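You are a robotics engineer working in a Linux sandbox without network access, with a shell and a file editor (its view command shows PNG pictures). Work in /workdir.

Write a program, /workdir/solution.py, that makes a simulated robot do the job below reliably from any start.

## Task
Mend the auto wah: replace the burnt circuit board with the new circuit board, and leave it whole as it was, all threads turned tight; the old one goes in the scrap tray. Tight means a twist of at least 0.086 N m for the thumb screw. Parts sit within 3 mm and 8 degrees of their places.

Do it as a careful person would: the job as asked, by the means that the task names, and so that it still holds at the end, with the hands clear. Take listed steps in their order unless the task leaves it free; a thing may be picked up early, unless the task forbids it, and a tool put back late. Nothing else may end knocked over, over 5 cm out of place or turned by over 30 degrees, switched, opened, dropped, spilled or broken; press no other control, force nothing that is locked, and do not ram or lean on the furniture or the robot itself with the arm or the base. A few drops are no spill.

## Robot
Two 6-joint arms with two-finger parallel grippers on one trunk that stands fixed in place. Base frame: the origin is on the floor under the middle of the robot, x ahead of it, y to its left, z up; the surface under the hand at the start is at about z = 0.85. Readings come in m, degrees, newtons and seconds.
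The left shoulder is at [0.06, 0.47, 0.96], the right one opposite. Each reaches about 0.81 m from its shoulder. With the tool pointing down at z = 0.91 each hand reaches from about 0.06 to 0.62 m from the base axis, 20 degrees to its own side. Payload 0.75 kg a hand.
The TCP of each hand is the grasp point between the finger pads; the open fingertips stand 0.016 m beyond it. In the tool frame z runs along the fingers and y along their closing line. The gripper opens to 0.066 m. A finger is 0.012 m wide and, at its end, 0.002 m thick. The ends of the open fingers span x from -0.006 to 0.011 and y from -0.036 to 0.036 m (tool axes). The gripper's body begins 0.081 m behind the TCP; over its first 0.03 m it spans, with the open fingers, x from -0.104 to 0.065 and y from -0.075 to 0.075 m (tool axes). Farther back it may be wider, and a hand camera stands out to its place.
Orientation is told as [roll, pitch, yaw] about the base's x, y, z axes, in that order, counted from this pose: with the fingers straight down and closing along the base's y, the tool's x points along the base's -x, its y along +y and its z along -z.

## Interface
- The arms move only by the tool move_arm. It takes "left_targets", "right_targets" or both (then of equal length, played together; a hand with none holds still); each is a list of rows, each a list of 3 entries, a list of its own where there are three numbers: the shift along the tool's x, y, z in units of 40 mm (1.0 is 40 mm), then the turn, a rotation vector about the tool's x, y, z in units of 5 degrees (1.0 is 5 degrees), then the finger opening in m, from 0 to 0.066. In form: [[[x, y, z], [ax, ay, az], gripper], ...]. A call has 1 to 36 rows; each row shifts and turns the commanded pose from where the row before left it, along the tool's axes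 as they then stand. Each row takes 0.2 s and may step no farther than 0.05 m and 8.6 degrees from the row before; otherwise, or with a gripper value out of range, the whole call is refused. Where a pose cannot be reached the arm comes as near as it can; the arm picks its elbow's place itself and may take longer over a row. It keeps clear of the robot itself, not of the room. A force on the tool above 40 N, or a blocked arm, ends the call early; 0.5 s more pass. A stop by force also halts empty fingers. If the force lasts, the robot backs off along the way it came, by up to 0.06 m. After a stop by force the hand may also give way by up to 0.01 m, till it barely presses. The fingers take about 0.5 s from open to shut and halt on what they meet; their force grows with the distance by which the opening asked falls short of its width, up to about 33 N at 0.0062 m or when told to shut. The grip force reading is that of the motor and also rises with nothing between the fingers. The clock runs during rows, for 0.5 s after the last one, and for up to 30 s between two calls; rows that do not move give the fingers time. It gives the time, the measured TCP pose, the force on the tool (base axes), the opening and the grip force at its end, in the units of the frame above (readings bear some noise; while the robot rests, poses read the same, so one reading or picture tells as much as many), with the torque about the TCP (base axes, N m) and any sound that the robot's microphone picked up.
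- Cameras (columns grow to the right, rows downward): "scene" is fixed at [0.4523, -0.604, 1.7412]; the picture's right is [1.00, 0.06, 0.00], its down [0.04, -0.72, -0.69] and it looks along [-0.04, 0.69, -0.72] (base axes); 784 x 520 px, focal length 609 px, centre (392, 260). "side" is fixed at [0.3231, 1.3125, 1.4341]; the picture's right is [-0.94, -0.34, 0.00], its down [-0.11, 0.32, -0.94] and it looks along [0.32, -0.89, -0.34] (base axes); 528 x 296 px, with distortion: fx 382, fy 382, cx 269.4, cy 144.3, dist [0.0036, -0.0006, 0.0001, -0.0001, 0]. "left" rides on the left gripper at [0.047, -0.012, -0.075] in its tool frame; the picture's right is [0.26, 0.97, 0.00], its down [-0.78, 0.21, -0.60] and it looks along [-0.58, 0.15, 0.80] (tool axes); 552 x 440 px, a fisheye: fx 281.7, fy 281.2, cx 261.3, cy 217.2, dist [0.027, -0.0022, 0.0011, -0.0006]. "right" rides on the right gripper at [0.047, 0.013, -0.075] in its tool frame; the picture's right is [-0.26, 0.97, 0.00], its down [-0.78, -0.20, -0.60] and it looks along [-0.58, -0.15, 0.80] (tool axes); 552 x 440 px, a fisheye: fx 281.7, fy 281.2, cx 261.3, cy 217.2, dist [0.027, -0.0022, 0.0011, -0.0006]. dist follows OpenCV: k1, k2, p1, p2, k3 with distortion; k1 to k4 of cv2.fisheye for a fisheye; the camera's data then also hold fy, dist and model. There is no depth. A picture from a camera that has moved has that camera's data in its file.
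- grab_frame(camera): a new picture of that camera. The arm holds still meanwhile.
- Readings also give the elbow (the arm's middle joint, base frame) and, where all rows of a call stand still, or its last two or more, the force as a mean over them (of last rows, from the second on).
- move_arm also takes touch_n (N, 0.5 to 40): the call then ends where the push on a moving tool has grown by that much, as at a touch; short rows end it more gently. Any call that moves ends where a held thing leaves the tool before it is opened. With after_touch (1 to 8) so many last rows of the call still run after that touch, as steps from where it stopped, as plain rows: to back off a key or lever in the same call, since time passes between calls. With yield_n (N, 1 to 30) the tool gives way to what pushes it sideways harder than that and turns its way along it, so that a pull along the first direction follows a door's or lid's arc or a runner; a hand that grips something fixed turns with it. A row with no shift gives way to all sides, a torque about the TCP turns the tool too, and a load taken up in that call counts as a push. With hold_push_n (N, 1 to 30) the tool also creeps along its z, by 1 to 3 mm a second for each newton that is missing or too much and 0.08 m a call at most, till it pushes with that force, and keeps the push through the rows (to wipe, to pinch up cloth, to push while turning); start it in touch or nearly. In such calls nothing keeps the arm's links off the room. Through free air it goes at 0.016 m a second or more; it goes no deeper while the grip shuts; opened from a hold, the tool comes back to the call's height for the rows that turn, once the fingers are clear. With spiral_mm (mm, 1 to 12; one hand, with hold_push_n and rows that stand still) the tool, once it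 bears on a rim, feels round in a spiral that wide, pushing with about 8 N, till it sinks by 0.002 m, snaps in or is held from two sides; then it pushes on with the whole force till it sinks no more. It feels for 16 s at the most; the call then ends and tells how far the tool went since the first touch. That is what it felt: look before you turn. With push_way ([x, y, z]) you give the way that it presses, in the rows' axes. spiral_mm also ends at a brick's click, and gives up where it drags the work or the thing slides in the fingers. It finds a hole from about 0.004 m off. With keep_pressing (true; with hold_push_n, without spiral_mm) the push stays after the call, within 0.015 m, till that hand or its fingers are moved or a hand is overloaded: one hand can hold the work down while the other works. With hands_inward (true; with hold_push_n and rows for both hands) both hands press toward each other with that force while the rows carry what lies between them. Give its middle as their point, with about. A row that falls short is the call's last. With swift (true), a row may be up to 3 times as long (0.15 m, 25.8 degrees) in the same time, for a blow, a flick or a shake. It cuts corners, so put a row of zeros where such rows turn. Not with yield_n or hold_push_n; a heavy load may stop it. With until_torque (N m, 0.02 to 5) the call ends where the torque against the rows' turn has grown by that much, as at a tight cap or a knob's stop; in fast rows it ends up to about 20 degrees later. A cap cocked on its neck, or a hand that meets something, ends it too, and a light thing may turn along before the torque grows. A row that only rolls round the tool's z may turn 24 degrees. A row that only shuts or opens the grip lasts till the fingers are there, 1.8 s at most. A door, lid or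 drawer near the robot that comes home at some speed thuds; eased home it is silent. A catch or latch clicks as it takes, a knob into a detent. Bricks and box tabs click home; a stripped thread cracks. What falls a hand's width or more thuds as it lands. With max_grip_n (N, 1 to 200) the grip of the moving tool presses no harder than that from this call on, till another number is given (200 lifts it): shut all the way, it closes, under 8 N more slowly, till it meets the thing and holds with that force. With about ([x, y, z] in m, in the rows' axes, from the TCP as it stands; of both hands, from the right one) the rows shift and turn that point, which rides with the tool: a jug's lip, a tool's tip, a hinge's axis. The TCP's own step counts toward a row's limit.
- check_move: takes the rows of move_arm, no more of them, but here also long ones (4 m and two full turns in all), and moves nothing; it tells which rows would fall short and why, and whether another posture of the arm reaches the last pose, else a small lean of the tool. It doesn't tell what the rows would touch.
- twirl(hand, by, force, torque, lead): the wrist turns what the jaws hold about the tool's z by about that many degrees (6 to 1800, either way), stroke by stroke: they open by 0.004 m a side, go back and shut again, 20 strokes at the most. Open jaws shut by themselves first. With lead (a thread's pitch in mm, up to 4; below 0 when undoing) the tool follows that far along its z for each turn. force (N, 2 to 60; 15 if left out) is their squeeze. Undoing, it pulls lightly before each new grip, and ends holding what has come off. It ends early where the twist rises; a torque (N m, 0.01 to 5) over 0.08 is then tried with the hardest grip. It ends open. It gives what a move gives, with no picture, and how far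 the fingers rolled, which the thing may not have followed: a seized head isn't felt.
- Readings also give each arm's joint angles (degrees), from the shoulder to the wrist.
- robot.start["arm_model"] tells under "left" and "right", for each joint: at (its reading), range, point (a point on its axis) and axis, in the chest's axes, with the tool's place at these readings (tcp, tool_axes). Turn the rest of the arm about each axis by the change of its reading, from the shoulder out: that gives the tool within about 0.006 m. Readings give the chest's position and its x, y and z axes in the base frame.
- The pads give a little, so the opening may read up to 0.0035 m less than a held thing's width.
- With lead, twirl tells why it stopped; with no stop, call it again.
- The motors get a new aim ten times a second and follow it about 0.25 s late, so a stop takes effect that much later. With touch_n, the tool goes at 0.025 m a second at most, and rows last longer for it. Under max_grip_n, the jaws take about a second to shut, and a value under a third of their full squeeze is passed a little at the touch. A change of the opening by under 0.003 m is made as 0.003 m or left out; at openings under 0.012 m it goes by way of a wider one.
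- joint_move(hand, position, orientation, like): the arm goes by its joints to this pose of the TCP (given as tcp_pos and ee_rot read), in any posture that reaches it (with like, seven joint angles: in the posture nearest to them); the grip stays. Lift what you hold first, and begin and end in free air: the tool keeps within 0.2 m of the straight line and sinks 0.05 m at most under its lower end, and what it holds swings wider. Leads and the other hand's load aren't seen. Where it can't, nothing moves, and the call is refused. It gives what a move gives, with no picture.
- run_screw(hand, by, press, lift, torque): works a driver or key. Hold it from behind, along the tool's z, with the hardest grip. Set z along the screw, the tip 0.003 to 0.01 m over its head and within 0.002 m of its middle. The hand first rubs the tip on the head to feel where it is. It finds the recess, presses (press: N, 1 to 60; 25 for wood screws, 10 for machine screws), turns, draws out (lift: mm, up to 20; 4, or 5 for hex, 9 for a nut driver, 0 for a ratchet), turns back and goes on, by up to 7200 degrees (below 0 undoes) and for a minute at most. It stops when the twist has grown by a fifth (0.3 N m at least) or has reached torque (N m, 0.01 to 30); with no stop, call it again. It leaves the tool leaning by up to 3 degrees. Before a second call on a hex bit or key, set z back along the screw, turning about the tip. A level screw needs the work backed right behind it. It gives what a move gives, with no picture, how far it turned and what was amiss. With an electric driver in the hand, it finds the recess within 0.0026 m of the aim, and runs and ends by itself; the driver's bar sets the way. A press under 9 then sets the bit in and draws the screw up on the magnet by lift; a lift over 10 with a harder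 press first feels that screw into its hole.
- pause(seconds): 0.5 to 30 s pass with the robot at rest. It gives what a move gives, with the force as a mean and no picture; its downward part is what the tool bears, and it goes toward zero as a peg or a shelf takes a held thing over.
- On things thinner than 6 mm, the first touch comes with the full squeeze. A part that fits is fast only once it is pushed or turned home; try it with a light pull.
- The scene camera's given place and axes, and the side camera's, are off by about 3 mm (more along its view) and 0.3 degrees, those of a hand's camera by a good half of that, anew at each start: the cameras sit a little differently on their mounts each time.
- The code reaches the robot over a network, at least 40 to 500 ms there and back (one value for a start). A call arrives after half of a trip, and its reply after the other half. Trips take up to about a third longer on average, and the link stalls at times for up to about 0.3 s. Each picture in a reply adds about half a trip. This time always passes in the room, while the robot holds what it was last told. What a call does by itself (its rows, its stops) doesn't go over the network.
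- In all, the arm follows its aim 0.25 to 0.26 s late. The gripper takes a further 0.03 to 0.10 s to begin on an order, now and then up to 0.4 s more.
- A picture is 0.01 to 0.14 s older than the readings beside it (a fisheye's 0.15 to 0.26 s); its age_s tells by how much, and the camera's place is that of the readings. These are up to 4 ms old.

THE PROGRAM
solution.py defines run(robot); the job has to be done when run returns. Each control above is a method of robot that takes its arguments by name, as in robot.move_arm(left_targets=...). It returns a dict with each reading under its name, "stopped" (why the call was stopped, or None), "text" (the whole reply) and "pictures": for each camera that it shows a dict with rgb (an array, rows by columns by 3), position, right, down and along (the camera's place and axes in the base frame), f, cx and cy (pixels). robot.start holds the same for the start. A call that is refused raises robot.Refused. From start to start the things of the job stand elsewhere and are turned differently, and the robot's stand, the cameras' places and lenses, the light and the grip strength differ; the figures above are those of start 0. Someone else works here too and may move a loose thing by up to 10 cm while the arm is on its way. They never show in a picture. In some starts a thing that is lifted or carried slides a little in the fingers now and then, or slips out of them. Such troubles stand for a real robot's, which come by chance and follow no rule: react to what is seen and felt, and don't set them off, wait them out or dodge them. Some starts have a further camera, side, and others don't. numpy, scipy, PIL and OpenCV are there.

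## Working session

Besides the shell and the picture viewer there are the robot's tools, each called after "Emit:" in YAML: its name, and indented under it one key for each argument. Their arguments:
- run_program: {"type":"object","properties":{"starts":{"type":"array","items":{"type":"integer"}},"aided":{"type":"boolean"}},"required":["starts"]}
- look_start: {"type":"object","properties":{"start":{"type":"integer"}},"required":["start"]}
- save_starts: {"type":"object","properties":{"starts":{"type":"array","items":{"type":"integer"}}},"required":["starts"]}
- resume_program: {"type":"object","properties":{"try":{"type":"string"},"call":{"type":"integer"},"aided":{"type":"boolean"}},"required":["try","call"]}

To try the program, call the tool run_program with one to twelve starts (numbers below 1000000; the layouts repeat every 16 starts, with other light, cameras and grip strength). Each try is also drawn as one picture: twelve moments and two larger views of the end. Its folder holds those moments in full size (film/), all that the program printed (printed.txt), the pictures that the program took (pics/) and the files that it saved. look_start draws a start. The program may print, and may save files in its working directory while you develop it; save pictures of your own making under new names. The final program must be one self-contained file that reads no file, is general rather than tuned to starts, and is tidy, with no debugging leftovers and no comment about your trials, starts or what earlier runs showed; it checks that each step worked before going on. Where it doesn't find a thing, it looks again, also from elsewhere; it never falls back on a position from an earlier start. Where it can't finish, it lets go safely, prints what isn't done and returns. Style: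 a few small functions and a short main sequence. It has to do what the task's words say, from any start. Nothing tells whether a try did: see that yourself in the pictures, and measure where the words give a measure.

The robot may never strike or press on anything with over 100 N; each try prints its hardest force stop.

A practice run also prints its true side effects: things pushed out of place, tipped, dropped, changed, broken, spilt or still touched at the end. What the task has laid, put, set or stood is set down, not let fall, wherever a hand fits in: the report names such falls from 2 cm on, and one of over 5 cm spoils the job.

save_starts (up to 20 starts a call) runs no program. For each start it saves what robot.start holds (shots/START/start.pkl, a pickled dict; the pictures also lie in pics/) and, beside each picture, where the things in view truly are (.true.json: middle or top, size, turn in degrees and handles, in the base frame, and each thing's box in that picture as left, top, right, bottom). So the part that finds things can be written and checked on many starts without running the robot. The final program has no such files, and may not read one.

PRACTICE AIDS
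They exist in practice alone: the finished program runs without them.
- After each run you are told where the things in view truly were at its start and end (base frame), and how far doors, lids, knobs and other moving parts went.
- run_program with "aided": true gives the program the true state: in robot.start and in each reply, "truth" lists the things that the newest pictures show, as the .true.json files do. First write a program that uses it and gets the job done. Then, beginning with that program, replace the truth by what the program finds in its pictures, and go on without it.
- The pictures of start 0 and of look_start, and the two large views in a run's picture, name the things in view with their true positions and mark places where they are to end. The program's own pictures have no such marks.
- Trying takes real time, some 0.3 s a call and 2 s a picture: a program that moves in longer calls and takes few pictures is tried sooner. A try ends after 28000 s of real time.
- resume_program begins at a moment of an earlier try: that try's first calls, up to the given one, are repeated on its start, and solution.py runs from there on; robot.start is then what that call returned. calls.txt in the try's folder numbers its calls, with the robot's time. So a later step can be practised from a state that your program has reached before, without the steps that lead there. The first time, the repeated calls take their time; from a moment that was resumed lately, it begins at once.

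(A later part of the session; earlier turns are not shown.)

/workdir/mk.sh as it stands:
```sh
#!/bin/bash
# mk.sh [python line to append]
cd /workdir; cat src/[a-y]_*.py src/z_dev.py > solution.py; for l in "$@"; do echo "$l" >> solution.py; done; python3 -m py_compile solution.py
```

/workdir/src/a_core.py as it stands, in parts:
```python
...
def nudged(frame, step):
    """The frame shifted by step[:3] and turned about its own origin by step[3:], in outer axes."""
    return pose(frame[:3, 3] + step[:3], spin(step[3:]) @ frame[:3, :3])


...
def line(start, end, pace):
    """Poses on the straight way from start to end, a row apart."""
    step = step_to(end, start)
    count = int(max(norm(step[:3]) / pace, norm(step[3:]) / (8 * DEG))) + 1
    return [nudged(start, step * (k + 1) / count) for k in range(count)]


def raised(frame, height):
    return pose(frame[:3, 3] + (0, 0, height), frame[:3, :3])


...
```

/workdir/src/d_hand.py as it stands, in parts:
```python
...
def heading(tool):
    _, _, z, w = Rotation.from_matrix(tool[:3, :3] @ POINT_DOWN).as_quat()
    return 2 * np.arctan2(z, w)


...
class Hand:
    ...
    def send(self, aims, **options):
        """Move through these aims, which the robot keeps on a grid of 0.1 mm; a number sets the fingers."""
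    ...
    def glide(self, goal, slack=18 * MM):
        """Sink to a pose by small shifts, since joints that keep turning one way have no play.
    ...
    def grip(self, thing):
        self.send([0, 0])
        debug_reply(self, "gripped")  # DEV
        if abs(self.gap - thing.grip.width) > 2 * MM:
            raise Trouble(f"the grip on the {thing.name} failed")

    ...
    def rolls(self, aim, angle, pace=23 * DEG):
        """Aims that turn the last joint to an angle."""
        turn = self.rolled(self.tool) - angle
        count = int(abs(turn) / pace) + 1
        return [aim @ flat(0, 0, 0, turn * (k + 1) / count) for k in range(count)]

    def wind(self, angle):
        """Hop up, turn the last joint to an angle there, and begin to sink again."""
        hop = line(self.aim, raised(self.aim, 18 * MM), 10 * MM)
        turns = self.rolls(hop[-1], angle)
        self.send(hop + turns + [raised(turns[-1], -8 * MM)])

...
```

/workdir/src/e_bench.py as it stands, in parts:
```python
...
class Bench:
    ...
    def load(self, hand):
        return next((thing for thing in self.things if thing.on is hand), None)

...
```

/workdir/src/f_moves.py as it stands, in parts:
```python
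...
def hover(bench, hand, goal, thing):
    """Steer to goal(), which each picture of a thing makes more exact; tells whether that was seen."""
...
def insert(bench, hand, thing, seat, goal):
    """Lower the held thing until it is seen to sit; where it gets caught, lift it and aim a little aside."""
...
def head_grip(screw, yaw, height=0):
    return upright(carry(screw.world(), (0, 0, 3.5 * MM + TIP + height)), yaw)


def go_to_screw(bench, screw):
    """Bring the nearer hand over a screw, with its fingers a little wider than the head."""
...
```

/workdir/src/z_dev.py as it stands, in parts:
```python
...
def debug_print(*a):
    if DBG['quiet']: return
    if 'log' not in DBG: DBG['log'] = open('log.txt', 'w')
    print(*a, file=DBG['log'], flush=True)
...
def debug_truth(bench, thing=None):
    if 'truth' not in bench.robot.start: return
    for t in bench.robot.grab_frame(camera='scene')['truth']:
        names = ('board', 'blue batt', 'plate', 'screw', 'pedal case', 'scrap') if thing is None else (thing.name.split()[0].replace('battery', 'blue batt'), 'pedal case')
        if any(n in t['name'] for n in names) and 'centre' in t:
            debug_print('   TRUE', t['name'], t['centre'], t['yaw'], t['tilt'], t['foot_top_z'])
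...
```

```bash
cd /workdir && head -8 runs/044_start127/printed.txt; grep -h -E "gripped|turned" runs/037_start106/log.txt | head -18 | cut -c1-190; ls runs/037_start106 | grep -v shot | tr '\n' ' '
```

```text
start 357.6 [0.4079, 0.0168, 0.9334] [1.9, 0.9, 143.9] F [15.4, -20.4, 2.6] T [0.37, 0.01, -0.01] gap 0.0144  None
     back plate [0.41, 0.07, 0.912] -90.0 0 [0.905, 0.919]
     thumb screw [0.41, 0.019, 0.914] 22.0 0 [0.903, 0.925]
     wah pedal case [0.41, 0.07, 0.883] -90.0 0 [0.858, 0.908]
row 0 358.9 [0.4071, 0.0172, 0.9337] [2.2, 0.2, 164.2] F [1.7, -0.1, -1.5] T [-0.22, -0.17, -0.22] gap 0.0144  None
row 1 359.8 [0.4069, 0.017, 0.9357] [2.2, -0.7, -172.6] F [-3.6, 5.5, -4.2] T [-0.23, -0.05, 0.0] gap 0.0144  None
row 2 360.8 [0.4067, 0.0168, 0.9345] [1.8, -1.5, -150.9] F [1.9, -2.4, -3.7] T [-0.06, -0.24, 0.02] gap 0.0144  None
     back plate [0.409, 0.071, 0.912] -90.0 0 [0.905, 0.919]
#30 gripped left t=48.8 tool [0.412  0.069  0.9298] [-2.5, 1.1, 146.0] F [3.7, -4.6, 2.9] T [0.1, 0.31, -0.02] gap 0.0146 33.1 
#31 turned -0.2 left t=52.4 tool [0.4108 0.0691 0.9304] [-2.9, -0.3, 114.7] F [0.1, -0.7, 2.2] T [0.23, 0.08, 0.02] gap 0.0146 32.8 
#39 gripped left t=62.8 tool [0.411  0.0695 0.9313] [-2.7, 1.2, 145.4] F [8.7, -10.2, 2.0] T [0.29, 0.12, 0.02] gap 0.0143 32.8 
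#40 turned 0.4 left t=66.5 tool [0.4108 0.0697 0.9319] [-2.9, -0.3, 114.6] F [8.9, -9.2, 3.0] T [0.01, -0.01, -0.03] gap 0.0143 33.4 
#49 gripped left t=77.6 tool [0.4108 0.0696 0.9316] [-2.7, 1.3, 145.2] F [8.5, -11.1, 4.8] T [0.28, 0.25, 0.08] gap 0.0143 33.4 
#50 turned 1.0 left t=81.2 tool [0.4104 0.0697 0.9325] [-3.2, -0.2, 114.6] F [-5.2, 6.7, 1.0] T [-0.05, -0.29, -0.05] gap 0.0143 32.7 
#60 gripped left t=93.1 tool [0.4103 0.0698 0.9294] [-3.0, 1.6, 145.1] F [9.5, -10.8, 4.1] T [0.13, 0.38, 0.02] gap 0.0146 33.0 
#61 turned 1.7 left t=96.9 tool [0.4104 0.0699 0.9297] [-3.4, 0.1, 114.6] F [3.7, -3.2, 1.2] T [-0.12, -0.2, -0.03] gap 0.0146 33.2 
#68 gripped left t=106.5 tool [0.4105 0.0699 0.9335] [-3.0, 1.9, 145.1] F [8.2, -9.0, 3.4] T [0.2, 0.24, 0.04] gap 0.0143 33.4 
#69 turned 2.3 left t=110.1 tool [0.4105 0.07   0.934 ] [-3.5, 0.4, 114.2] F [4.9, -6.5, 2.8] T [0.15, -0.14, -0.01] gap 0.0146 32.5 
#78 gripped left t=121.4 tool [0.4107 0.07   0.9335] [-2.8, 2.3, 144.9] F [0.6, -0.7, 0.5] T [-0.1, 0.06, 0.03] gap 0.0146 32.9 
#79 turned 3.1 left t=125.0 tool [0.4108 0.07   0.9337] [-3.6, 0.7, 114.3] F [3.3, -4.6, 1.9] T [0.1, -0.2, -0.02] gap 0.0146 32.9 
#91 gripped left t=138.7 tool [0.4109 0.0696 0.9316] [-3.0, 0.8, 144.9] F [3.3, -4.9, 4.3] T [0.28, 0.13, 0.03] gap 0.0146 32.7 
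#92 turned 3.7 left t=142.3 tool [0.4109 0.0698 0.932 ] [-3.1, -0.4, 114.6] F [0.1, 1.1, 2.3] T [-0.09, -0.13, -0.01] gap 0.0146 33.6 
#99 gripped left t=151.9 tool [0.4097 0.0707 0.9331] [-3.0, 0.9, 145.0] F [7.2, -8.5, 0.7] T [0.14, 0.13, 0.05] gap 0.0146 33.2 
#100 turned 3.8 left t=155.5 tool [0.4113 0.0709 0.9384] [-3.1, -0.3, 115.0] F [-0.3, 0.0, 0.6] T [0.28, 0.13, 0.01] gap 0.0146 32.9 
#143 gripped left t=198.1 tool [0.413  0.0765 0.9295] [-0.6, -3.3, 2.1] F [-3.3, 4.2, 1.7] T [0.15, 0.31, -0.01] gap 0.0149 32.8 
calls.txt ckpt0011.pkl ckpt0101.pkl ckpt0110.pkl ckpt0209.pkl ckpt0239.pkl ckpt0268.pkl ckpt0281.pkl ckpt0309.pkl ckpt0336.pkl film film.png log.txt moves.pkl pics printed.txt solution.py start.pkl 
```

```bash
cd /workdir && cat > dev/rise.py <<'E'
import glob,re,sys,numpy as np,collections
rows=collections.defaultdict(list)
for f in sorted(glob.glob('/workdir/runs/0[23]*/log.txt')):
    step=None;k=0;g=None
    for l in open(f):
        if 'STEP' in l: step=l.split('STEP')[1].split('#')[0].strip();k=0
        if step and step.startswith('undo'):
            m=re.search(r'(gripped|turned).*tool \[([^\]]*)\]',l)
            if m:
                p=np.array(m.group(2).split(),float)
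                if m.group(1)=='gripped': g=p
                elif g is not None:
                    k+=1; rows[step.split()[2],min(k,9)].append((*((p-g)*1000),f.split('/')[3]))
for key in sorted(rows):
    a=np.array([r[:3] for r in rows[key]])
    o=np.argsort(-a[:,2])[:4]
    print(key,len(a),'dz mean %.2f sd %.2f'%(a[:,2].mean(),a[:,2].std()),'n>1.5:',(a[:,2]>1.5).sum(),'n>3:',(a[:,2]>3).sum(),[(round(a[i,2],1),rows[key][i][3]) for i in o])
E
python3 dev/rise.py
```

```text
('first', 1) 81 dz mean 0.53 sd 0.38 n>1.5: 2 n>3: 1 [(np.float64(3.2), '037_start109'), (np.float64(1.6), '024_start13'), (np.float64(1.3), '027_start45'), (np.float64(1.2), '031_start77')]
('first', 2) 81 dz mean 0.46 sd 0.33 n>1.5: 1 n>3: 0 [(np.float64(2.4), '031_start77'), (np.float64(1.5), '027_start45'), (np.float64(0.9), '024_start13'), (np.float64(0.8), '026_start31')]
('first', 3) 81 dz mean 0.39 sd 0.22 n>1.5: 0 n>3: 0 [(np.float64(1.2), '037_start109'), (np.float64(0.9), '026_start25'), (np.float64(0.9), '037_start106'), (np.float64(0.9), '030_start61')]
('first', 4) 81 dz mean 0.38 sd 0.27 n>1.5: 0 n>3: 0 [(np.float64(1.4), '027_start45'), (np.float64(1.1), '031_start77'), (np.float64(1.0), '027_start38'), (np.float64(0.9), '035_start93')]
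('first', 5) 81 dz mean 0.34 sd 0.24 n>1.5: 0 n>3: 0 [(np.float64(1.2), '030_start61'), (np.float64(1.0), '037_start109'), (np.float64(0.9), '035_start90'), (np.float64(0.8), '035_start93')]
('first', 6) 81 dz mean 0.40 sd 0.41 n>1.5: 1 n>3: 1 [(np.float64(3.7), '035_start93'), (np.float64(0.9), '024_start13'), (np.float64(0.7), '030_start70'), (np.float64(0.7), '026_start28')]
('first', 7) 81 dz mean 0.51 sd 0.61 n>1.5: 2 n>3: 2 [(np.float64(4.4), '035_start93'), (np.float64(3.8), '025_start13'), (np.float64(1.5), '031_start77'), (np.float64(1.1), '030_start61')]
('first', 8) 81 dz mean 0.38 sd 1.09 n>1.5: 6 n>3: 3 [(np.float64(6.4), '031_start77'), (np.float64(5.3), '037_start106'), (np.float64(4.3), '024_start13'), (np.float64(2.6), '027_start45')]
('second', 1) 77 dz mean 0.66 sd 0.72 n>1.5: 5 n>3: 2 [(np.float64(5.2), '027_start47'), (np.float64(3.0), '026_start16'), (np.float64(2.7), '031_start79'), (np.float64(1.9), '030_start63')]
('second', 2) 77 dz mean 0.61 sd 0.52 n>1.5: 4 n>3: 1 [(np.float64(4.2), '030_start63'), (np.float64(1.8), '027_start47'), (np.float64(1.7), '031_start74'), (np.float64(1.6), '026_start31')]
('second', 3) 77 dz mean 0.54 sd 0.40 n>1.5: 2 n>3: 1 [(np.float64(3.3), '031_start79'), (np.float64(1.9), '035_start95'), (np.float64(1.1), '027_start42'), (np.float64(1.0), '037_start100')]
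('second', 4) 77 dz mean 0.54 sd 0.37 n>1.5: 1 n>3: 0 [(np.float64(2.9), '027_start47'), (np.float64(1.4), '035_start95'), (np.float64(1.0), '031_start79'), (np.float64(1.0), '035_start85')]
('second', 5) 77 dz mean 0.57 sd 0.62 n>1.5: 4 n>3: 2 [(np.float64(3.6), '026_start31'), (np.float64(3.2), '035_start95'), (np.float64(2.8), '030_start63'), (np.float64(1.6), '027_start47')]
('second', 6) 77 dz mean 0.53 sd 0.39 n>1.5: 1 n>3: 1 [(np.float64(3.1), '027_start47'), (np.float64(1.5), '026_start31'), (np.float64(1.4), '035_start94'), (np.float64(1.0), '030_start68')]
('second', 7) 77 dz mean 0.87 sd 1.08 n>1.5: 13 n>3: 4 [(np.float64(6.1), '026_start31'), (np.float64(4.7), '027_start47'), (np.float64(3.9), '035_start95'), (np.float64(3.1), '030_start63')]
('second', 8) 77 dz mean 0.55 sd 1.83 n>1.5: 10 n>3: 4 [(np.float64(11.1), '035_start95'), (np.float64(7.0), '026_start31'), (np.float64(4.7), '031_start79'), (np.float64(4.6), '027_start42')]
('second', 9) 141 dz mean 0.34 sd 1.01 n>1.5: 10 n>3: 6 [(np.float64(6.6), '030_start63'), (np.float64(5.2), '035_start95'), (np.float64(4.4), '035_start90'), (np.float64(4.4), '027_start47')]
```

```bash
cd /workdir && python3 - <<'E'
import pickle,numpy as np
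s=pickle.load(open('runs/037_start106/start.pkl','rb'))
m=s['arm_model']['left']
for k in m: print(k, np.round(m[k],4).tolist())
p=np.array(m['point']); print([round(float(np.linalg.norm(p[i+1]-p[i])),4) for i in range(6)])
E
cat > solution.py <<'E'
import numpy as np
def show(tag, r):
    print(tag, r['left_tcp_pos'], r['left_ee_rot'], 'J', r['left_joint angles'], 'F', r['left_wrist_force'], (r['stopped'] or '')[:80])
def run(robot):
    show('start', robot.start)
    print(robot.check_move(left_targets=[[[0, 0, 0], [0, 0, -4.4], 0]] * 15)['text'][:900])
    for k in range(10):
        r = robot.move_arm(left_targets=[[[0, 0, 0], [0, 0, -4.4], 0]])
        show('row %d' % k, r)
    print(r['text'][:200])
E
```

```text
at [60.22, 14.56, 0.0, 65.59, 0.01, 100.75, 60.02]
range [[-175.0, 175.0], [-104.0, 70.0], [0.0, 0.0], [2.0, 178.0], [-175.0, 175.0], [-105.0, 126.0], [-175.0, 175.0]]
point [[0.06, 0.47, -0.0481], [0.06, 0.47, 0.0], [0.06, 0.47, 0.0], [0.1261, 0.3545, 0.2754], [0.224, 0.1835, 0.3096], [0.2729, 0.098, 0.3267], [0.2721, 0.0994, 0.222]]
axis [[0.0, 0.0, -1.0], [0.8679, 0.4967, 0.0], [0.0, 0.0, 0.0], [0.8679, 0.4967, 0.0], [-0.4894, 0.8551, -0.1711], [0.868, 0.4967, -0.0002], [0.008, -0.0136, 0.9999]]Traceback (most recent call last):
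  File "<stdin>", line 4, in <module>
    return _wrapfunc(a, 'round', decimals=decimals, out=out)
    return _wrapit(obj, method, *args, **kwds)
    result = getattr(arr, method)(*args, **kwds)
numpy._core._exceptions._UFuncOutputCastingError: Cannot cast ufunc 'multiply' output from dtype('float64') to dtype('bool') with casting rule 'same_kind'
```

Emit:
resume_program:
  try: "043_start127"
  call: 253
  aided: true

```text
start 127: the program ran to its end; ended at 367 s after 11 calls; force stops 0; side effects: wah screw1 is still touched; picture: runs/045_start127/film.png
truly, at the start (base frame, m): new circuit board middle [0.342, -0.089, 0.859], turned -95.0 degrees; back plate middle [0.41, 0.07, 0.912], turned -90.0 degrees; thumb screw middle [0.41, 0.121, 0.91], turned -90.0 degrees; thumb screw middle [0.41, 0.019, 0.91], turned -90.0 degrees; wah scrap top [0.465, -0.144, 0.854], turned -86.0 degrees; wah pedal case middle [0.41, 0.07, 0.883], turned -90.0 degrees; scrap tray middle [0.465, -0.144, 0.864], turned -86.0 degrees; test button middle [0.664, 0.162, 0.887], slid to -0.0 (shut 0.0, open 0.004); guitar pick middle [0.596, 0.377, 0.851], turned 21.0 degrees; tip tinner tin lid middle [0.64, 0.33, 0.865], turned -90.0 degrees; nine-volt battery middle [0.65, 0.03, 0.874], turned -98.0 degrees; nine-volt battery middle [0.635, -0.065, 0.874], turned -117.0 degrees; tip tinner tin middle [0.64, 0.33, 0.857], turned -90.0 degrees; battery tester middle [0.68, 0.14, 0.865], turned -90.0 degrees
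truly, at the end (base frame, m): new circuit board middle [0.342, -0.089, 0.859], turned -95.0 degrees; back plate middle [0.409, 0.071, 0.912], turned -90.0 degrees; thumb screw middle [0.335, 0.091, 0.865], turned 28.0 degrees; thumb screw middle [0.407, 0.021, 0.921], turned -158.0 degrees; wah scrap top [0.465, -0.144, 0.854], turned -86.0 degrees; wah pedal case middle [0.409, 0.071, 0.883], turned -90.0 degrees; scrap tray middle [0.465, -0.144, 0.864], turned -86.0 degrees; nine-volt battery middle [0.65, 0.03, 0.874], turned -98.0 degrees; nine-volt battery middle [0.635, -0.065, 0.874], turned -117.0 degrees; nine-volt battery middle [0.695, -0.005, 0.874], turned -56.0 degrees; test button middle [0.664, 0.162, 0.887], slid to -0.0 (shut 0.0, open 0.004); battery tester middle [0.68, 0.14, 0.865], turned -90.0 degrees; spare pickup middle [0.669, -0.168, 0.859], turned -70.0 degrees; tip tinner tin lid middle [0.64, 0.33, 0.865], turned -90.0 degrees; tip tinner tin middle [0.64, 0.33, 0.857], turned -90.0 degrees; guitar pick middle [0.596, 0.377, 0.851], turned 21.0 degrees
truly, parts that move: test button slides from 0 (shut) to 4 (open) mm: -0 at the start, -0 to -0 on the way, -0 at the end
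start [0.4079, 0.0168, 0.9334] [1.9, 0.9, 143.9] J [51.9, 49.7, 0.0, 35.6, 1.6, 93.2, -164.1] F [15.4, -20.4, 2.6] 
every row is in reach
row 0 [0.4076, 0.017, 0.9335] [2.2, 0.2, 163.9] J [51.9, 49.4, 0.0, 36.2, 1.6, 92.9, -144.1] F [16.0, -20.1, 3.6] 
row 1 [0.406, 0.0165, 0.9334] [2.2, -0.7, -174.1] J [52.1, 49.2, 0.0, 36.6, 1.7, 92.7, -122.0] F [10.2, -11.6, 0.0] 
row 2 [0.4056, 0.0161, 0.934] [1.8, -1.6, -151.0] J [52.1, 49.2, 0.0, 36.5, 1.8, 92.8, -98.8] F [-0.2, -1.3, -0.4] 
row 3 [0.4057, 0.0159, 0.9396] [1.4, -2.1, -129.0] J [52.1, 49.1, 0.0, 35.6, 1.7, 93.5, -76.8] F [-3.8, 6.5, -4.0] 
row 4 [0.4063, 0.0152, 0.9371] [0.6, -2.6, -107.1] J [52.1, 49.1, 0.0, 36.0, 1.7, 92.9, -55.0] F [5.2, -6.4, -1.1] 
row 5 [0.4074, 0.0156, 0.939] [-0.3, -2.8, -84.8] J [52.0, 49.1, 0.0, 35.8, 1.8, 93.0, -32.7] F [-5.0, 6.5, -5.4] 
row 6 [0.4075, 0.0161, 0.9403] [-1.4, -2.4, -62.9] J [51.9, 49.1, 0.0, 35.5, 1.8, 93.4, -10.9] F [9.2, -11.3, 2.6] 
row 7 [0.409, 0.0167, 0.9399] [-2.2, -1.9, -40.7] J [51.8, 49.0, 0.0, 35.8, 1.8, 93.0, 11.1] F [14.7, -17.3, 6.0] 
row 8 [0.4095, 0.0179, 0.9396] [-2.7, -1.0, -18.4] J [51.7, 48.7, 0.0, 36.3, 1.8, 92.7, 33.4] F [14.9, -17.2, 5.4] 
row 9 [0.4087, 0.0184, 0.9404] [-2.7, 0.3, 3.4] J [51.7, 48.6, 0.0, 36.3, 1.9, 93.1, 55.1] F [-6.2, 8.4, -4.6] 
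clock: 366.8
left_tcp_pos: [0.4087, 0.0184, 0.9404]
left_ee_rot: [-2.7, 0.3, 3.4]
left_wrist_force: [-6.2, 8.4, -4.6]
left_ft_torque: [-0.13, -0.26, 0.01]
left_finger_gap: 0.0144
left_grip_force: 32.7
```

```bash
cd /workdir && cat > dev/strokes.py <<'E'
import glob,re,sys,pickle,numpy as np,os
sys.path.insert(0,'/workdir/dev')
out=[]
for f in sorted(glob.glob('/workdir/runs/0[23]*/log.txt')):
    d=os.path.dirname(f); step=None; seq={}
    last=None
    for l in open(f):
        if 'STEP' in l: step=l.split('STEP')[1].split('#')[0].strip()
        m=re.match(r'\s+LOOK (\d+)',l)
        if m: last=int(m.group(1))
        if step and step.startswith('undo'):
            m=re.search(r'turned (-?[\d.]+)',l)
            if m: seq.setdefault(step.split()[2],[]).append((float(m.group(1)),last))
    for which,s in seq.items():
        row=[]
        for h,n in s:
            try: t=pickle.load(open(f'{d}/shot{n:03d}.pkl','rb'))['truth']
            except Exception as e: t=None
            sc=[x for x in t or [] if x['name']=='thumb screw' and x['centre'][2]>0.9]
            if not sc: row.append((h,np.nan,np.nan)); continue
            x=sorted(sc,key=lambda x:-x['centre'][1])[0 if which=='first' else -1]
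            row.append((h,x['yaw'],x['centre'][2]))
        out.append((os.path.basename(d),which,np.array(row)))
pickle.dump(out,open('/workdir/dev/strokes.pkl','wb'))
E
python3 dev/strokes.py; python3 - <<'E'
import pickle,numpy as np
np.set_printoptions(linewidth=200,suppress=True,precision=2)
out=pickle.load(open('/workdir/dev/strokes.pkl','rb'))
for which in('first','second'):
    rows=[(n,r) for n,w,r in out if w==which and len(r)>=8 and not np.isnan(r[:8,1]).any()]
    T=np.array([(np.diff(r[:8,1])-330+180)%360-180 for n,r in rows])
    print(which,len(rows),'loss per stroke mean',T.mean(0),'min',T.min(0))
    tot=T[:,:6].sum(1); o=np.argsort(tot)[:6]
    for i in o: print('  ',rows[i][0],T[i],rows[i][1][:8,0],(rows[i][1][:8,2]-0.91)*1000)
    H=np.array([r[:8,0] for n,r in rows]); Z=np.array([(r[:8,2]-.91)*1000 for n,r in rows])
    print(' H mean',H.mean(0),'sd',H.std(0)); print(' Z mean',Z.mean(0),'max',Z.max(0))
E
```

```text
first 81 loss per stroke mean [-0.48 -0.19 -0.06 -0.05  0.16 -0.09 -0.4 ] min [-1. -2. -2. -2. -3. -3. -3.]
   031_start83 [-1.  0. -1. -1. -1. -2.  1.] [-0.4  0.4  1.   1.8  2.3  3.1  3.8  3.6] [0. 0. 1. 2. 2. 3. 4. 4.]
   027_start42 [-1.  0. -1. -1.  1. -2. -1.] [-0.3  0.4  1.1  1.8  2.4  3.1  3.7  4.5] [0. 0. 1. 2. 2. 3. 4. 4.]
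   031_start79 [-1.  0. -2.  1. -1. -1.  0.] [-0.4  0.4  1.   1.7  2.4  3.1  3.8  4.1] [0. 0. 1. 2. 2. 3. 4. 4.]
   027_start37 [ 0. -2. -1.  1. -2.  0.  0.] [-0.3  0.3  1.2  1.6  2.4  3.1  3.5  4.5] [0. 0. 1. 2. 2. 3. 4. 4.]
   035_start95 [ 0.  0. -2.  0.  1. -3.  1.] [-0.6  0.3  1.1  1.6  2.4  3.1  3.8  4.8] [0. 0. 1. 2. 2. 3. 4. 4.]
   025_start4 [ 0. -1.  0. -1. -1.  0.  1.] [-0.2  0.7  1.4  1.9  2.8  2.9  3.6  3.4] [0. 0. 1. 2. 2. 3. 4. 4.]
 H mean [-0.18  0.53  1.22  1.85  2.51  3.18  3.84  4.07] sd [0.23 0.31 0.29 0.28 0.28 0.25 0.29 0.48]
 Z mean [0. 0. 1. 2. 2. 3. 4. 4.] max [0. 0. 1. 2. 2. 3. 4. 4.]
second 77 loss per stroke mean [-0.78 -0.52 -0.49 -0.45 -0.3  -0.57 -0.36] min [-5. -3. -4. -3. -3. -4. -2.]
   031_start79 [-5.  1. -4.  0.  0. -3.  0.] [-0.7 -0.3  0.7  1.4  1.9  2.3  2.7  3.3] [0. 0. 1. 2. 2. 3. 4. 4.]
   031_start78 [-1. -1. -3. -2. -2.  0. -1.] [0.1 0.5 0.5 1.4 1.8 2.3 2.9 2.8] [0. 0. 1. 2. 2. 3. 4. 4.]
   030_start63 [-3.  0. -1. -1.  0. -2.  0.] [-0.9 -0.5 -0.2  1.   1.5  2.2  2.7  3.4] [0. 0. 1. 2. 2. 3. 4. 4.]
   025_start4 [-1.  0. -3.  1. -1. -2.  0.] [-0.9  0.4  0.4  1.1  0.2  0.4  0.5  0.6] [0. 0. 1. 2. 2. 3. 4. 4.]
   030_start68 [-1.  1. -1. -1. -3. -1.  0.] [-0.2  0.4  0.5  0.8  1.4  2.   2.6  2.6] [0. 0. 1. 2. 2. 3. 4. 4.]
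   035_start90 [-1. -3.  1. -2. -1.  0. -1.] [-0.8  0.2  0.5  0.9  1.5  2.2  2.8  3.3] [0. 0. 1. 2. 2. 3. 4. 4.]
 H mean [-0.72 -0.03  0.47  1.1   1.66  2.33  2.95  3.2 ] sd [0.39 0.36 0.4  0.39 0.48 0.5  0.56 0.71]
 Z mean [0. 0. 1. 2. 2. 3. 4. 4.] max [0. 0. 1. 2. 2. 3. 4. 4.]
```

```bash
cd /workdir && cp -r src src_old8 && cat > dev/exp_undo.py <<'E'
def undo(bench, screw):
    hand = go_to_screw(bench, screw)
    risky = norm(hand.arm(head_grip(screw, 0))) > 0.585
    for k in range(31 if risky else 7):
        v = k % 5 if risky else 0
        try:
            hand.wind(-ROLL)
            if not hover(bench, hand, lambda: head_grip(screw, heading(hand.tool), 11 * MM), screw):
                debug_truth(bench, screw); debug_print('EXP unseen')
            hand.glide(head_grip(screw, heading(hand.tool)))
            if v in (1, 4): hand.send([0, 0], max_grip_n=6)
            else: hand.send([0, 0])
            if v == 2: hand.send(line(hand.aim, nudged(hand.read, hand.sag(hand.read)), 10 * MM))
            z0, gap, F0 = hand.read[:3, 3], hand.gap, hand.reply[hand.side + '_wrist_force']
            hand.send(hand.rolls(raised(hand.aim, -3 * MM * (v in (3, 4))), ROLL))
            d = ((hand.read[:3, 3] - z0) / MM).round(1)
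            t = [(x['centre'], x['tilt'], x['yaw']) for x in bench.robot.grab_frame(camera=hand.side)['truth'] if x['name'] == 'thumb screw' and norm(np.subtract(x['centre'][:2], z0[:2])) < 0.02]
            debug_print('EXP', risky, k, 'v', v, 'd', d, 'gap', gap, hand.gap, hand.reply[hand.side + '_grip_force'], F0, t)
        except Trouble as e:
            debug_print('EXP', risky, k, 'v', v, 'STOP', str(e)[:100])
        hand.send(line(hand.aim, nudged(hand.read, hand.sag(hand.read)), 10 * MM) + [screw.grip.opening] * 2, max_grip_n=200)
    if risky: raise SystemExit
    return True
E
./mk.sh "$(cat dev/exp_undo.py)" && sed -i 's/raise SystemExit/raise KeyError("end")/' solution.py && tail -5 solution.py
```

```text
        except Trouble as e:
            debug_print('EXP', risky, k, 'v', v, 'STOP', str(e)[:100])
        hand.send(line(hand.aim, nudged(hand.read, hand.sag(hand.read)), 10 * MM) + [screw.grip.opening] * 2, max_grip_n=200)
    if risky: raise KeyError("end")
    return True
```

Emit:
run_program:
  starts: [127,95,31,77,93,47]
  aided: true

```text
start 127: the program crashed; ended at 913 s after 692 calls; force stops 0; side effects: none; picture: runs/046_start127/film.png
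truly, at the start (base frame, m): new circuit board middle [0.342, -0.089, 0.859], turned -95.0 degrees; back plate middle [0.41, 0.07, 0.912], turned -90.0 degrees; thumb screw middle [0.41, 0.121, 0.91], turned -90.0 degrees; thumb screw middle [0.41, 0.019, 0.91], turned -90.0 degrees; wah scrap top [0.465, -0.144, 0.854], turned -86.0 degrees; wah pedal case middle [0.41, 0.07, 0.883], turned -90.0 degrees; scrap tray middle [0.465, -0.144, 0.864], turned -86.0 degrees; test button middle [0.664, 0.162, 0.887], slid to -0.0 (shut 0.0, open 0.004); guitar pick middle [0.596, 0.377, 0.851], turned 21.0 degrees; tip tinner tin lid middle [0.64, 0.33, 0.865], turned -90.0 degrees; nine-volt battery middle [0.65, 0.03, 0.874], turned -98.0 degrees; nine-volt battery middle [0.635, -0.065, 0.874], turned -117.0 degrees; tip tinner tin middle [0.64, 0.33, 0.857], turned -90.0 degrees; battery tester middle [0.68, 0.14, 0.865], turned -90.0 degrees
truly, at the end (base frame, m): new circuit board middle [0.342, -0.089, 0.859], turned -95.0 degrees; back plate middle [0.409, 0.071, 0.912], turned -90.0 degrees; thumb screw middle [0.335, 0.092, 0.865], turned 57.0 degrees; thumb screw middle [0.404, 0.041, 0.924], turned -151.0 degrees; wah scrap top [0.465, -0.144, 0.854], turned -86.0 degrees; wah pedal case middle [0.409, 0.071, 0.883], turned -90.0 degrees; scrap tray middle [0.465, -0.144, 0.864], turned -86.0 degrees; nine-volt battery middle [0.65, 0.03, 0.874], turned -98.0 degrees; test button middle [0.664, 0.162, 0.887], slid to -0.0 (shut 0.0, open 0.004); nine-volt battery middle [0.635, -0.065, 0.874], turned -117.0 degrees; battery tester middle [0.68, 0.14, 0.865], turned -90.0 degrees; nine-volt battery middle [0.695, -0.005, 0.874], turned -56.0 degrees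; tip tinner tin lid middle [0.64, 0.33, 0.865], turned -90.0 degrees; tip tinner tin middle [0.64, 0.33, 0.857], turned -90.0 degrees; guitar pick middle [0.596, 0.377, 0.851], turned 21.0 degrees; spare pickup middle [0.669, -0.168, 0.859], turned -70.0 degrees
truly, parts that move: test button slides from 0 (shut) to 4 (open) mm: -0 at the start, -0 to -0 on the way, -0 at the end
Setback: row 1 steps farther than a row can; nothing moved.
Setback: row 1 steps farther than a row can; nothing moved.
Setback: row 1 steps farther than a row can; nothing moved.
Setback: row 1 steps farther than a row can; nothing moved.
Setback: row 1 steps farther than a row can; nothing moved.
Setback: row 1 steps farther than a row can; nothing moved.
Setback: the thumb screw was not where it had been.
Setback: the grip on the thumb screw failed.
Setback: the grip on the thumb screw failed.
Traceback (most recent call last):
  File "solution.py", line 1186, in attempt
    if step(bench, *things):
       ~~~~^^^^^^^^^^^^^^^^
  File "solution.py", line 1048, in bring
    return seat.holds(thing) or (move(bench, thing, seat) and seat.holds(thing))
                                 ~~~~^^^^^^^^^^^^^^^^^^^^
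  File "solution.py", line 1040, in move
    pick(bench, hand, thing, grip)
    ~~~~^^^^^^^^^^^^^^^^^^^^^^^^^^
  File "solution.py", line 971, in pick
    hand.grip(thing)
    ~~~~~~~~~^^^^^^^
  File "solution.py", line 704, in grip
    raise Trouble(f"the grip on the {thing.name} failed")
<run_path>.Trouble: the grip on the thumb screw failed

During handling of the above exception, another exception occurred:

Traceback (most recent call last):
  File "solution.py", line 1204, in run
    while to_do and attempt(bench, *to_do[0][1:]):
                    ~~~~~~~^^^^^^^^^^^^^^^^^^^^^^
  File "solution.py", line 1190, in attempt
    debug_trouble(bench, trouble)  # DEV
    ~~~~~~~~~~~~~^^^^^^^^^^^^^^^^
  File "solution.py", line 1288, in debug_trouble
    if DBG['troubles'] > MAX_TROUBLES: raise SystemError('too many troubles')
                                       ^^^^^^^^^^^^^^^^^^^^^^^^^^^^^^^^^^^^^^
SystemError: too many troubles

start 95: the program ran to its end; ended at 755 s after 582 calls; force stops 0; side effects: none; picture: runs/046_start95/film.png
truly, at the start (base frame, m): new circuit board middle [0.342, -0.089, 0.859], turned -95.0 degrees; back plate middle [0.41, 0.07, 0.912], turned -90.0 degrees; thumb screw middle [0.41, 0.121, 0.91], turned -90.0 degrees; thumb screw middle [0.41, 0.019, 0.91], turned -90.0 degrees; wah scrap top [0.465, -0.144, 0.854], turned -86.0 degrees; wah pedal case middle [0.41, 0.07, 0.883], turned -90.0 degrees; scrap tray middle [0.465, -0.144, 0.864], turned -86.0 degrees; nine-volt battery middle [0.635, -0.065, 0.874], turned -117.0 degrees; test button middle [0.664, 0.162, 0.887], slid to -0.0 (shut 0.0, open 0.004)
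truly, at the end (base frame, m): new circuit board middle [0.342, -0.089, 0.859], turned -95.0 degrees; back plate middle [0.41, 0.07, 0.912], turned -90.0 degrees; thumb screw middle [0.335, 0.091, 0.865], turned 57.0 degrees; thumb screw middle [0.41, 0.02, 0.914], turned -40.0 degrees; wah scrap top [0.465, -0.144, 0.854], turned -86.0 degrees; guitar pick middle [0.596, 0.377, 0.851], turned 21.0 degrees; guitar pick middle [0.612, 0.43, 0.851], turned -16.0 degrees; scrap tray middle [0.465, -0.144, 0.864], turned -86.0 degrees; tip tinner tin lid middle [0.64, 0.33, 0.865], turned -90.0 degrees; tip tinner tin middle [0.64, 0.33, 0.857], turned -90.0 degrees; wah pedal case middle [0.41, 0.07, 0.883], turned -90.0 degrees; old tone pot middle [0.674, 0.42, 0.875], turned -90.0 degrees; jack socket middle [0.677, 0.48, 0.883], turned -90.0 degrees; soldering jig middle [0.68, 0.45, 0.865], turned -90.0 degrees
truly, parts that move: test button slides from 0 (shut) to 4 (open) mm: -0 at the start, -0 to -0 on the way, -0 at the end
Setback: row 1 steps farther than a row can; nothing moved.
Setback: row 1 steps farther than a row can; nothing moved.
Setback: row 1 steps farther than a row can; nothing moved.
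Setback: row 1 steps farther than a row can; nothing moved.
Setback: row 1 steps farther than a row can; nothing moved.
Setback: row 1 steps farther than a row can; nothing moved.
Setback: row 1 steps farther than a row can; nothing moved.
Setback: row 1 steps farther than a row can; nothing moved.
Not done: undo the second screw, put the second screw in the rack, take off the back plate, take out the battery, take out the burnt board, fit the new board, put the battery back, put the back plate on, put the first screw back, put the second screw back, tighten the first screw, tighten the second screw, put the burnt board in the scrap tray.

start 31: the program ran to its end; ended at 724 s after 557 calls; force stops 0; side effects: none; picture: runs/046_start31/film.png
truly, at the start (base frame, m): new circuit board middle [0.342, -0.089, 0.859], turned -95.0 degrees; back plate middle [0.41, 0.07, 0.912], turned -90.0 degrees; thumb screw middle [0.41, 0.121, 0.91], turned -90.0 degrees; thumb screw middle [0.41, 0.019, 0.91], turned -90.0 degrees; wah scrap top [0.465, -0.144, 0.854], turned -86.0 degrees; wah pedal case middle [0.41, 0.07, 0.883], turned -90.0 degrees; scrap tray middle [0.465, -0.144, 0.864], turned -86.0 degrees; nine-volt battery middle [0.635, -0.065, 0.874], turned -117.0 degrees; test button middle [0.664, 0.162, 0.887], slid to -0.0 (shut 0.0, open 0.004); nine-volt battery middle [0.65, 0.03, 0.874], turned -98.0 degrees
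truly, at the end (base frame, m): new circuit board middle [0.342, -0.089, 0.859], turned -95.0 degrees; back plate middle [0.41, 0.071, 0.912], turned -90.0 degrees; thumb screw middle [0.335, 0.091, 0.865], turned 59.0 degrees; thumb screw middle [0.406, 0.024, 0.916], turned 72.0 degrees; wah scrap top [0.465, -0.144, 0.854], turned -86.0 degrees; guitar pick middle [0.596, 0.377, 0.851], turned 21.0 degrees; guitar pick middle [0.612, 0.43, 0.851], turned -16.0 degrees; scrap tray middle [0.465, -0.144, 0.864], turned -86.0 degrees; tip tinner tin lid middle [0.64, 0.33, 0.865], turned -90.0 degrees; tip tinner tin middle [0.64, 0.33, 0.857], turned -90.0 degrees; wah pedal case middle [0.41, 0.07, 0.883], turned -90.0 degrees; old tone pot middle [0.674, 0.42, 0.875], turned -90.0 degrees; jack socket middle [0.676, 0.48, 0.883], turned -90.0 degrees; soldering jig middle [0.68, 0.45, 0.865], turned -90.0 degrees
truly, parts that move: test button slides from 0 (shut) to 4 (open) mm: -0 at the start, -0 to -0 on the way, -0 at the end
Setback: row 1 steps farther than a row can; nothing moved.
Setback: row 1 steps farther than a row can; nothing moved.
Setback: row 1 steps farther than a row can; nothing moved.
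Setback: row 1 steps farther than a row can; nothing moved.
Setback: row 1 steps farther than a row can; nothing moved.
Setback: row 1 steps farther than a row can; nothing moved.
Setback: row 1 steps farther than a row can; nothing moved.
Setback: the thumb screw was not where it had been.
Not done: undo the second screw, put the second screw in the rack, take off the back plate, take out the battery, take out the burnt board, fit the new board, put the battery back, put the back plate on, put the first screw back, put the second screw back, tighten the first screw, tighten the second screw, put the burnt board in the scrap tray.

start 77: the program ran to its end; ended at 734 s after 466 calls; force stops 0; side effects: none; picture: runs/046_start77/film.png
truly, at the start (base frame, m): new circuit board middle [0.334, -0.168, 0.859], turned 92.0 degrees; back plate middle [0.41, -0.03, 0.912], turned -90.0 degrees; thumb screw middle [0.41, 0.021, 0.91], turned -90.0 degrees; thumb screw middle [0.41, -0.081, 0.91], turned -90.0 degrees; wah scrap top [0.497, -0.212, 0.854], turned -78.0 degrees; wah pedal case middle [0.41, -0.03, 0.883], turned -90.0 degrees; scrap tray middle [0.497, -0.212, 0.864], turned -78.0 degrees; nine-volt battery middle [0.635, -0.165, 0.874], turned -117.0 degrees; nine-volt battery middle [0.65, -0.07, 0.874], turned -98.0 degrees; test button middle [0.664, 0.062, 0.887], slid to -0.0 (shut 0.0, open 0.004); nine-volt battery middle [0.695, -0.105, 0.874], turned -56.0 degrees; guitar pick middle [0.596, 0.277, 0.851], turned 21.0 degrees; spare pickup middle [0.669, -0.268, 0.859], turned -70.0 degrees
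truly, at the end (base frame, m): new circuit board middle [0.334, -0.168, 0.859], turned 92.0 degrees; back plate middle [0.41, -0.029, 0.912], turned -90.0 degrees; thumb screw middle [0.41, 0.021, 0.914], turned 150.0 degrees; thumb screw middle [0.41, -0.081, 0.91], turned -90.0 degrees; wah scrap top [0.497, -0.212, 0.854], turned -78.0 degrees; scrap tray middle [0.497, -0.212, 0.864], turned -78.0 degrees; guitar pick middle [0.612, 0.33, 0.851], turned -16.0 degrees; guitar pick middle [0.596, 0.277, 0.851], turned 21.0 degrees; jack socket middle [0.676, 0.38, 0.883], turned -90.0 degrees; old tone pot middle [0.674, 0.32, 0.875], turned -90.0 degrees; soldering jig middle [0.68, 0.35, 0.865], turned -90.0 degrees; tip tinner tin lid middle [0.64, 0.23, 0.865], turned -90.0 degrees; tip tinner tin middle [0.64, 0.23, 0.857], turned -90.0 degrees
truly, parts that move: test button slides from 0 (shut) to 4 (open) mm: -0 at the start, -0 to -0 on the way, -0 at the end
Setback: row 1 steps farther than a row can; nothing moved.
Setback: row 1 steps farther than a row can; nothing moved.
Setback: row 1 steps farther than a row can; nothing moved.
Setback: row 1 steps farther than a row can; nothing moved.
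Setback: row 1 steps farther than a row can; nothing moved.
Setback: row 1 steps farther than a row can; nothing moved.
Setback: row 1 steps farther than a row can; nothing moved.
Setback: row 1 steps farther than a row can; nothing moved.
Not done: undo the first screw, put the first screw in the rack, undo the second screw, put the second screw in the rack, take off the back plate, take out the battery, take out the burnt board, fit the new board, put the battery back, put the back plate on, put the first screw back, put the second screw back, tighten the first screw, tighten the second screw, put the burnt board in the scrap tray.

start 93: the program ran to its end; ended at 666 s after 455 calls; force stops 0; side effects: none; picture: runs/046_start93/film.png
truly, at the start (base frame, m): new circuit board middle [0.334, -0.168, 0.859], turned 92.0 degrees; back plate middle [0.41, -0.03, 0.912], turned -90.0 degrees; thumb screw middle [0.41, 0.021, 0.91], turned -90.0 degrees; thumb screw middle [0.41, -0.081, 0.91], turned -90.0 degrees; wah scrap top [0.497, -0.212, 0.854], turned -78.0 degrees; wah pedal case middle [0.41, -0.03, 0.883], turned -90.0 degrees; scrap tray middle [0.497, -0.212, 0.864], turned -78.0 degrees; nine-volt battery middle [0.635, -0.165, 0.874], turned -117.0 degrees; test button middle [0.664, 0.062, 0.887], slid to -0.0 (shut 0.0, open 0.004); nine-volt battery middle [0.65, -0.07, 0.874], turned -98.0 degrees
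truly, at the end (base frame, m): new circuit board middle [0.334, -0.168, 0.859], turned 92.0 degrees; back plate middle [0.41, -0.03, 0.912], turned -90.0 degrees; thumb screw middle [0.41, 0.021, 0.914], turned -176.0 degrees; thumb screw middle [0.41, -0.081, 0.91], turned -90.0 degrees; wah scrap top [0.497, -0.212, 0.854], turned -78.0 degrees; scrap tray middle [0.497, -0.212, 0.864], turned -78.0 degrees; guitar pick middle [0.612, 0.33, 0.851], turned -16.0 degrees; guitar pick middle [0.596, 0.277, 0.851], turned 21.0 degrees; jack socket middle [0.676, 0.38, 0.883], turned -90.0 degrees; old tone pot middle [0.674, 0.32, 0.875], turned -90.0 degrees; soldering jig middle [0.68, 0.35, 0.865], turned -90.0 degrees; tip tinner tin lid middle [0.64, 0.23, 0.865], turned -90.0 degrees; tip tinner tin middle [0.64, 0.23, 0.857], turned -90.0 degrees
truly, parts that move: test button slides from 0 (shut) to 4 (open) mm: -0 at the start, -0 to -0 on the way, -0 at the end
Setback: row 1 steps farther than a row can; nothing moved.
Setback: row 1 steps farther than a row can; nothing moved.
Setback: row 1 steps farther than a row can; nothing moved.
Setback: row 1 steps farther than a row can; nothing moved.
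Setback: row 1 steps farther than a row can; nothing moved.
Setback: row 1 steps farther than a row can; nothing moved.
Setback: row 1 steps farther than a row can; nothing moved.
Setback: row 1 steps farther than a row can; nothing moved.
Not done: undo the first screw, put the first screw in the rack, undo the second screw, put the second screw in the rack, take off the back plate, take out the battery, take out the burnt board, fit the new board, put the battery back, put the back plate on, put the first screw back, put the second screw back, tighten the first screw, tighten the second screw, put the burnt board in the scrap tray.

start 47: the program ran to its end; ended at 801 s after 613 calls; force stops 0; side effects: none; picture: runs/046_start47/film.png
truly, at the start (base frame, m): new circuit board middle [0.342, -0.089, 0.859], turned -95.0 degrees; back plate middle [0.41, 0.07, 0.912], turned -90.0 degrees; thumb screw middle [0.41, 0.121, 0.91], turned -90.0 degrees; thumb screw middle [0.41, 0.019, 0.91], turned -90.0 degrees; wah scrap top [0.465, -0.144, 0.854], turned -86.0 degrees; wah pedal case middle [0.41, 0.07, 0.883], turned -90.0 degrees; scrap tray middle [0.465, -0.144, 0.864], turned -86.0 degrees; test button middle [0.664, 0.162, 0.887], slid to -0.0 (shut 0.0, open 0.004); nine-volt battery middle [0.635, -0.065, 0.874], turned -117.0 degrees; nine-volt battery middle [0.65, 0.03, 0.874], turned -98.0 degrees; guitar pick middle [0.596, 0.377, 0.851], turned 21.0 degrees; tip tinner tin lid middle [0.64, 0.33, 0.865], turned -90.0 degrees
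truly, at the end (base frame, m): new circuit board middle [0.342, -0.089, 0.859], turned -95.0 degrees; back plate middle [0.41, 0.07, 0.912], turned -90.0 degrees; thumb screw middle [0.335, 0.091, 0.865], turned 58.0 degrees; thumb screw middle [0.41, 0.019, 0.914], turned -75.0 degrees; wah scrap top [0.465, -0.144, 0.854], turned -86.0 degrees; guitar pick middle [0.596, 0.377, 0.851], turned 21.0 degrees; guitar pick middle [0.612, 0.43, 0.851], turned -16.0 degrees; scrap tray middle [0.465, -0.144, 0.864], turned -86.0 degrees; tip tinner tin lid middle [0.64, 0.33, 0.865], turned -90.0 degrees; tip tinner tin middle [0.64, 0.33, 0.857], turned -90.0 degrees; wah pedal case middle [0.41, 0.07, 0.883], turned -90.0 degrees; old tone pot middle [0.674, 0.42, 0.875], turned -90.0 degrees; jack socket middle [0.677, 0.48, 0.883], turned -90.0 degrees; soldering jig middle [0.68, 0.45, 0.865], turned -90.0 degrees
truly, parts that move: test button slides from 0 (shut) to 4 (open) mm: -0 at the start, -0 to -0 on the way, -0 at the end
Setback: row 1 steps farther than a row can; nothing moved.
Setback: row 1 steps farther than a row can; nothing moved.
Setback: row 1 steps farther than a row can; nothing moved.
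Setback: row 1 steps farther than a row can; nothing moved.
Setback: row 1 steps farther than a row can; nothing moved.
Setback: row 1 steps farther than a row can; nothing moved.
Setback: row 1 steps farther than a row can; nothing moved.
Setback: row 1 steps farther than a row can; nothing moved.
Not done: undo the second screw, put the second screw in the rack, take off the back plate, take out the battery, take out the burnt board, fit the new board, put the battery back, put the back plate on, put the first screw back, put the second screw back, tighten the first screw, tighten the second screw, put the burnt board in the scrap tray.
```

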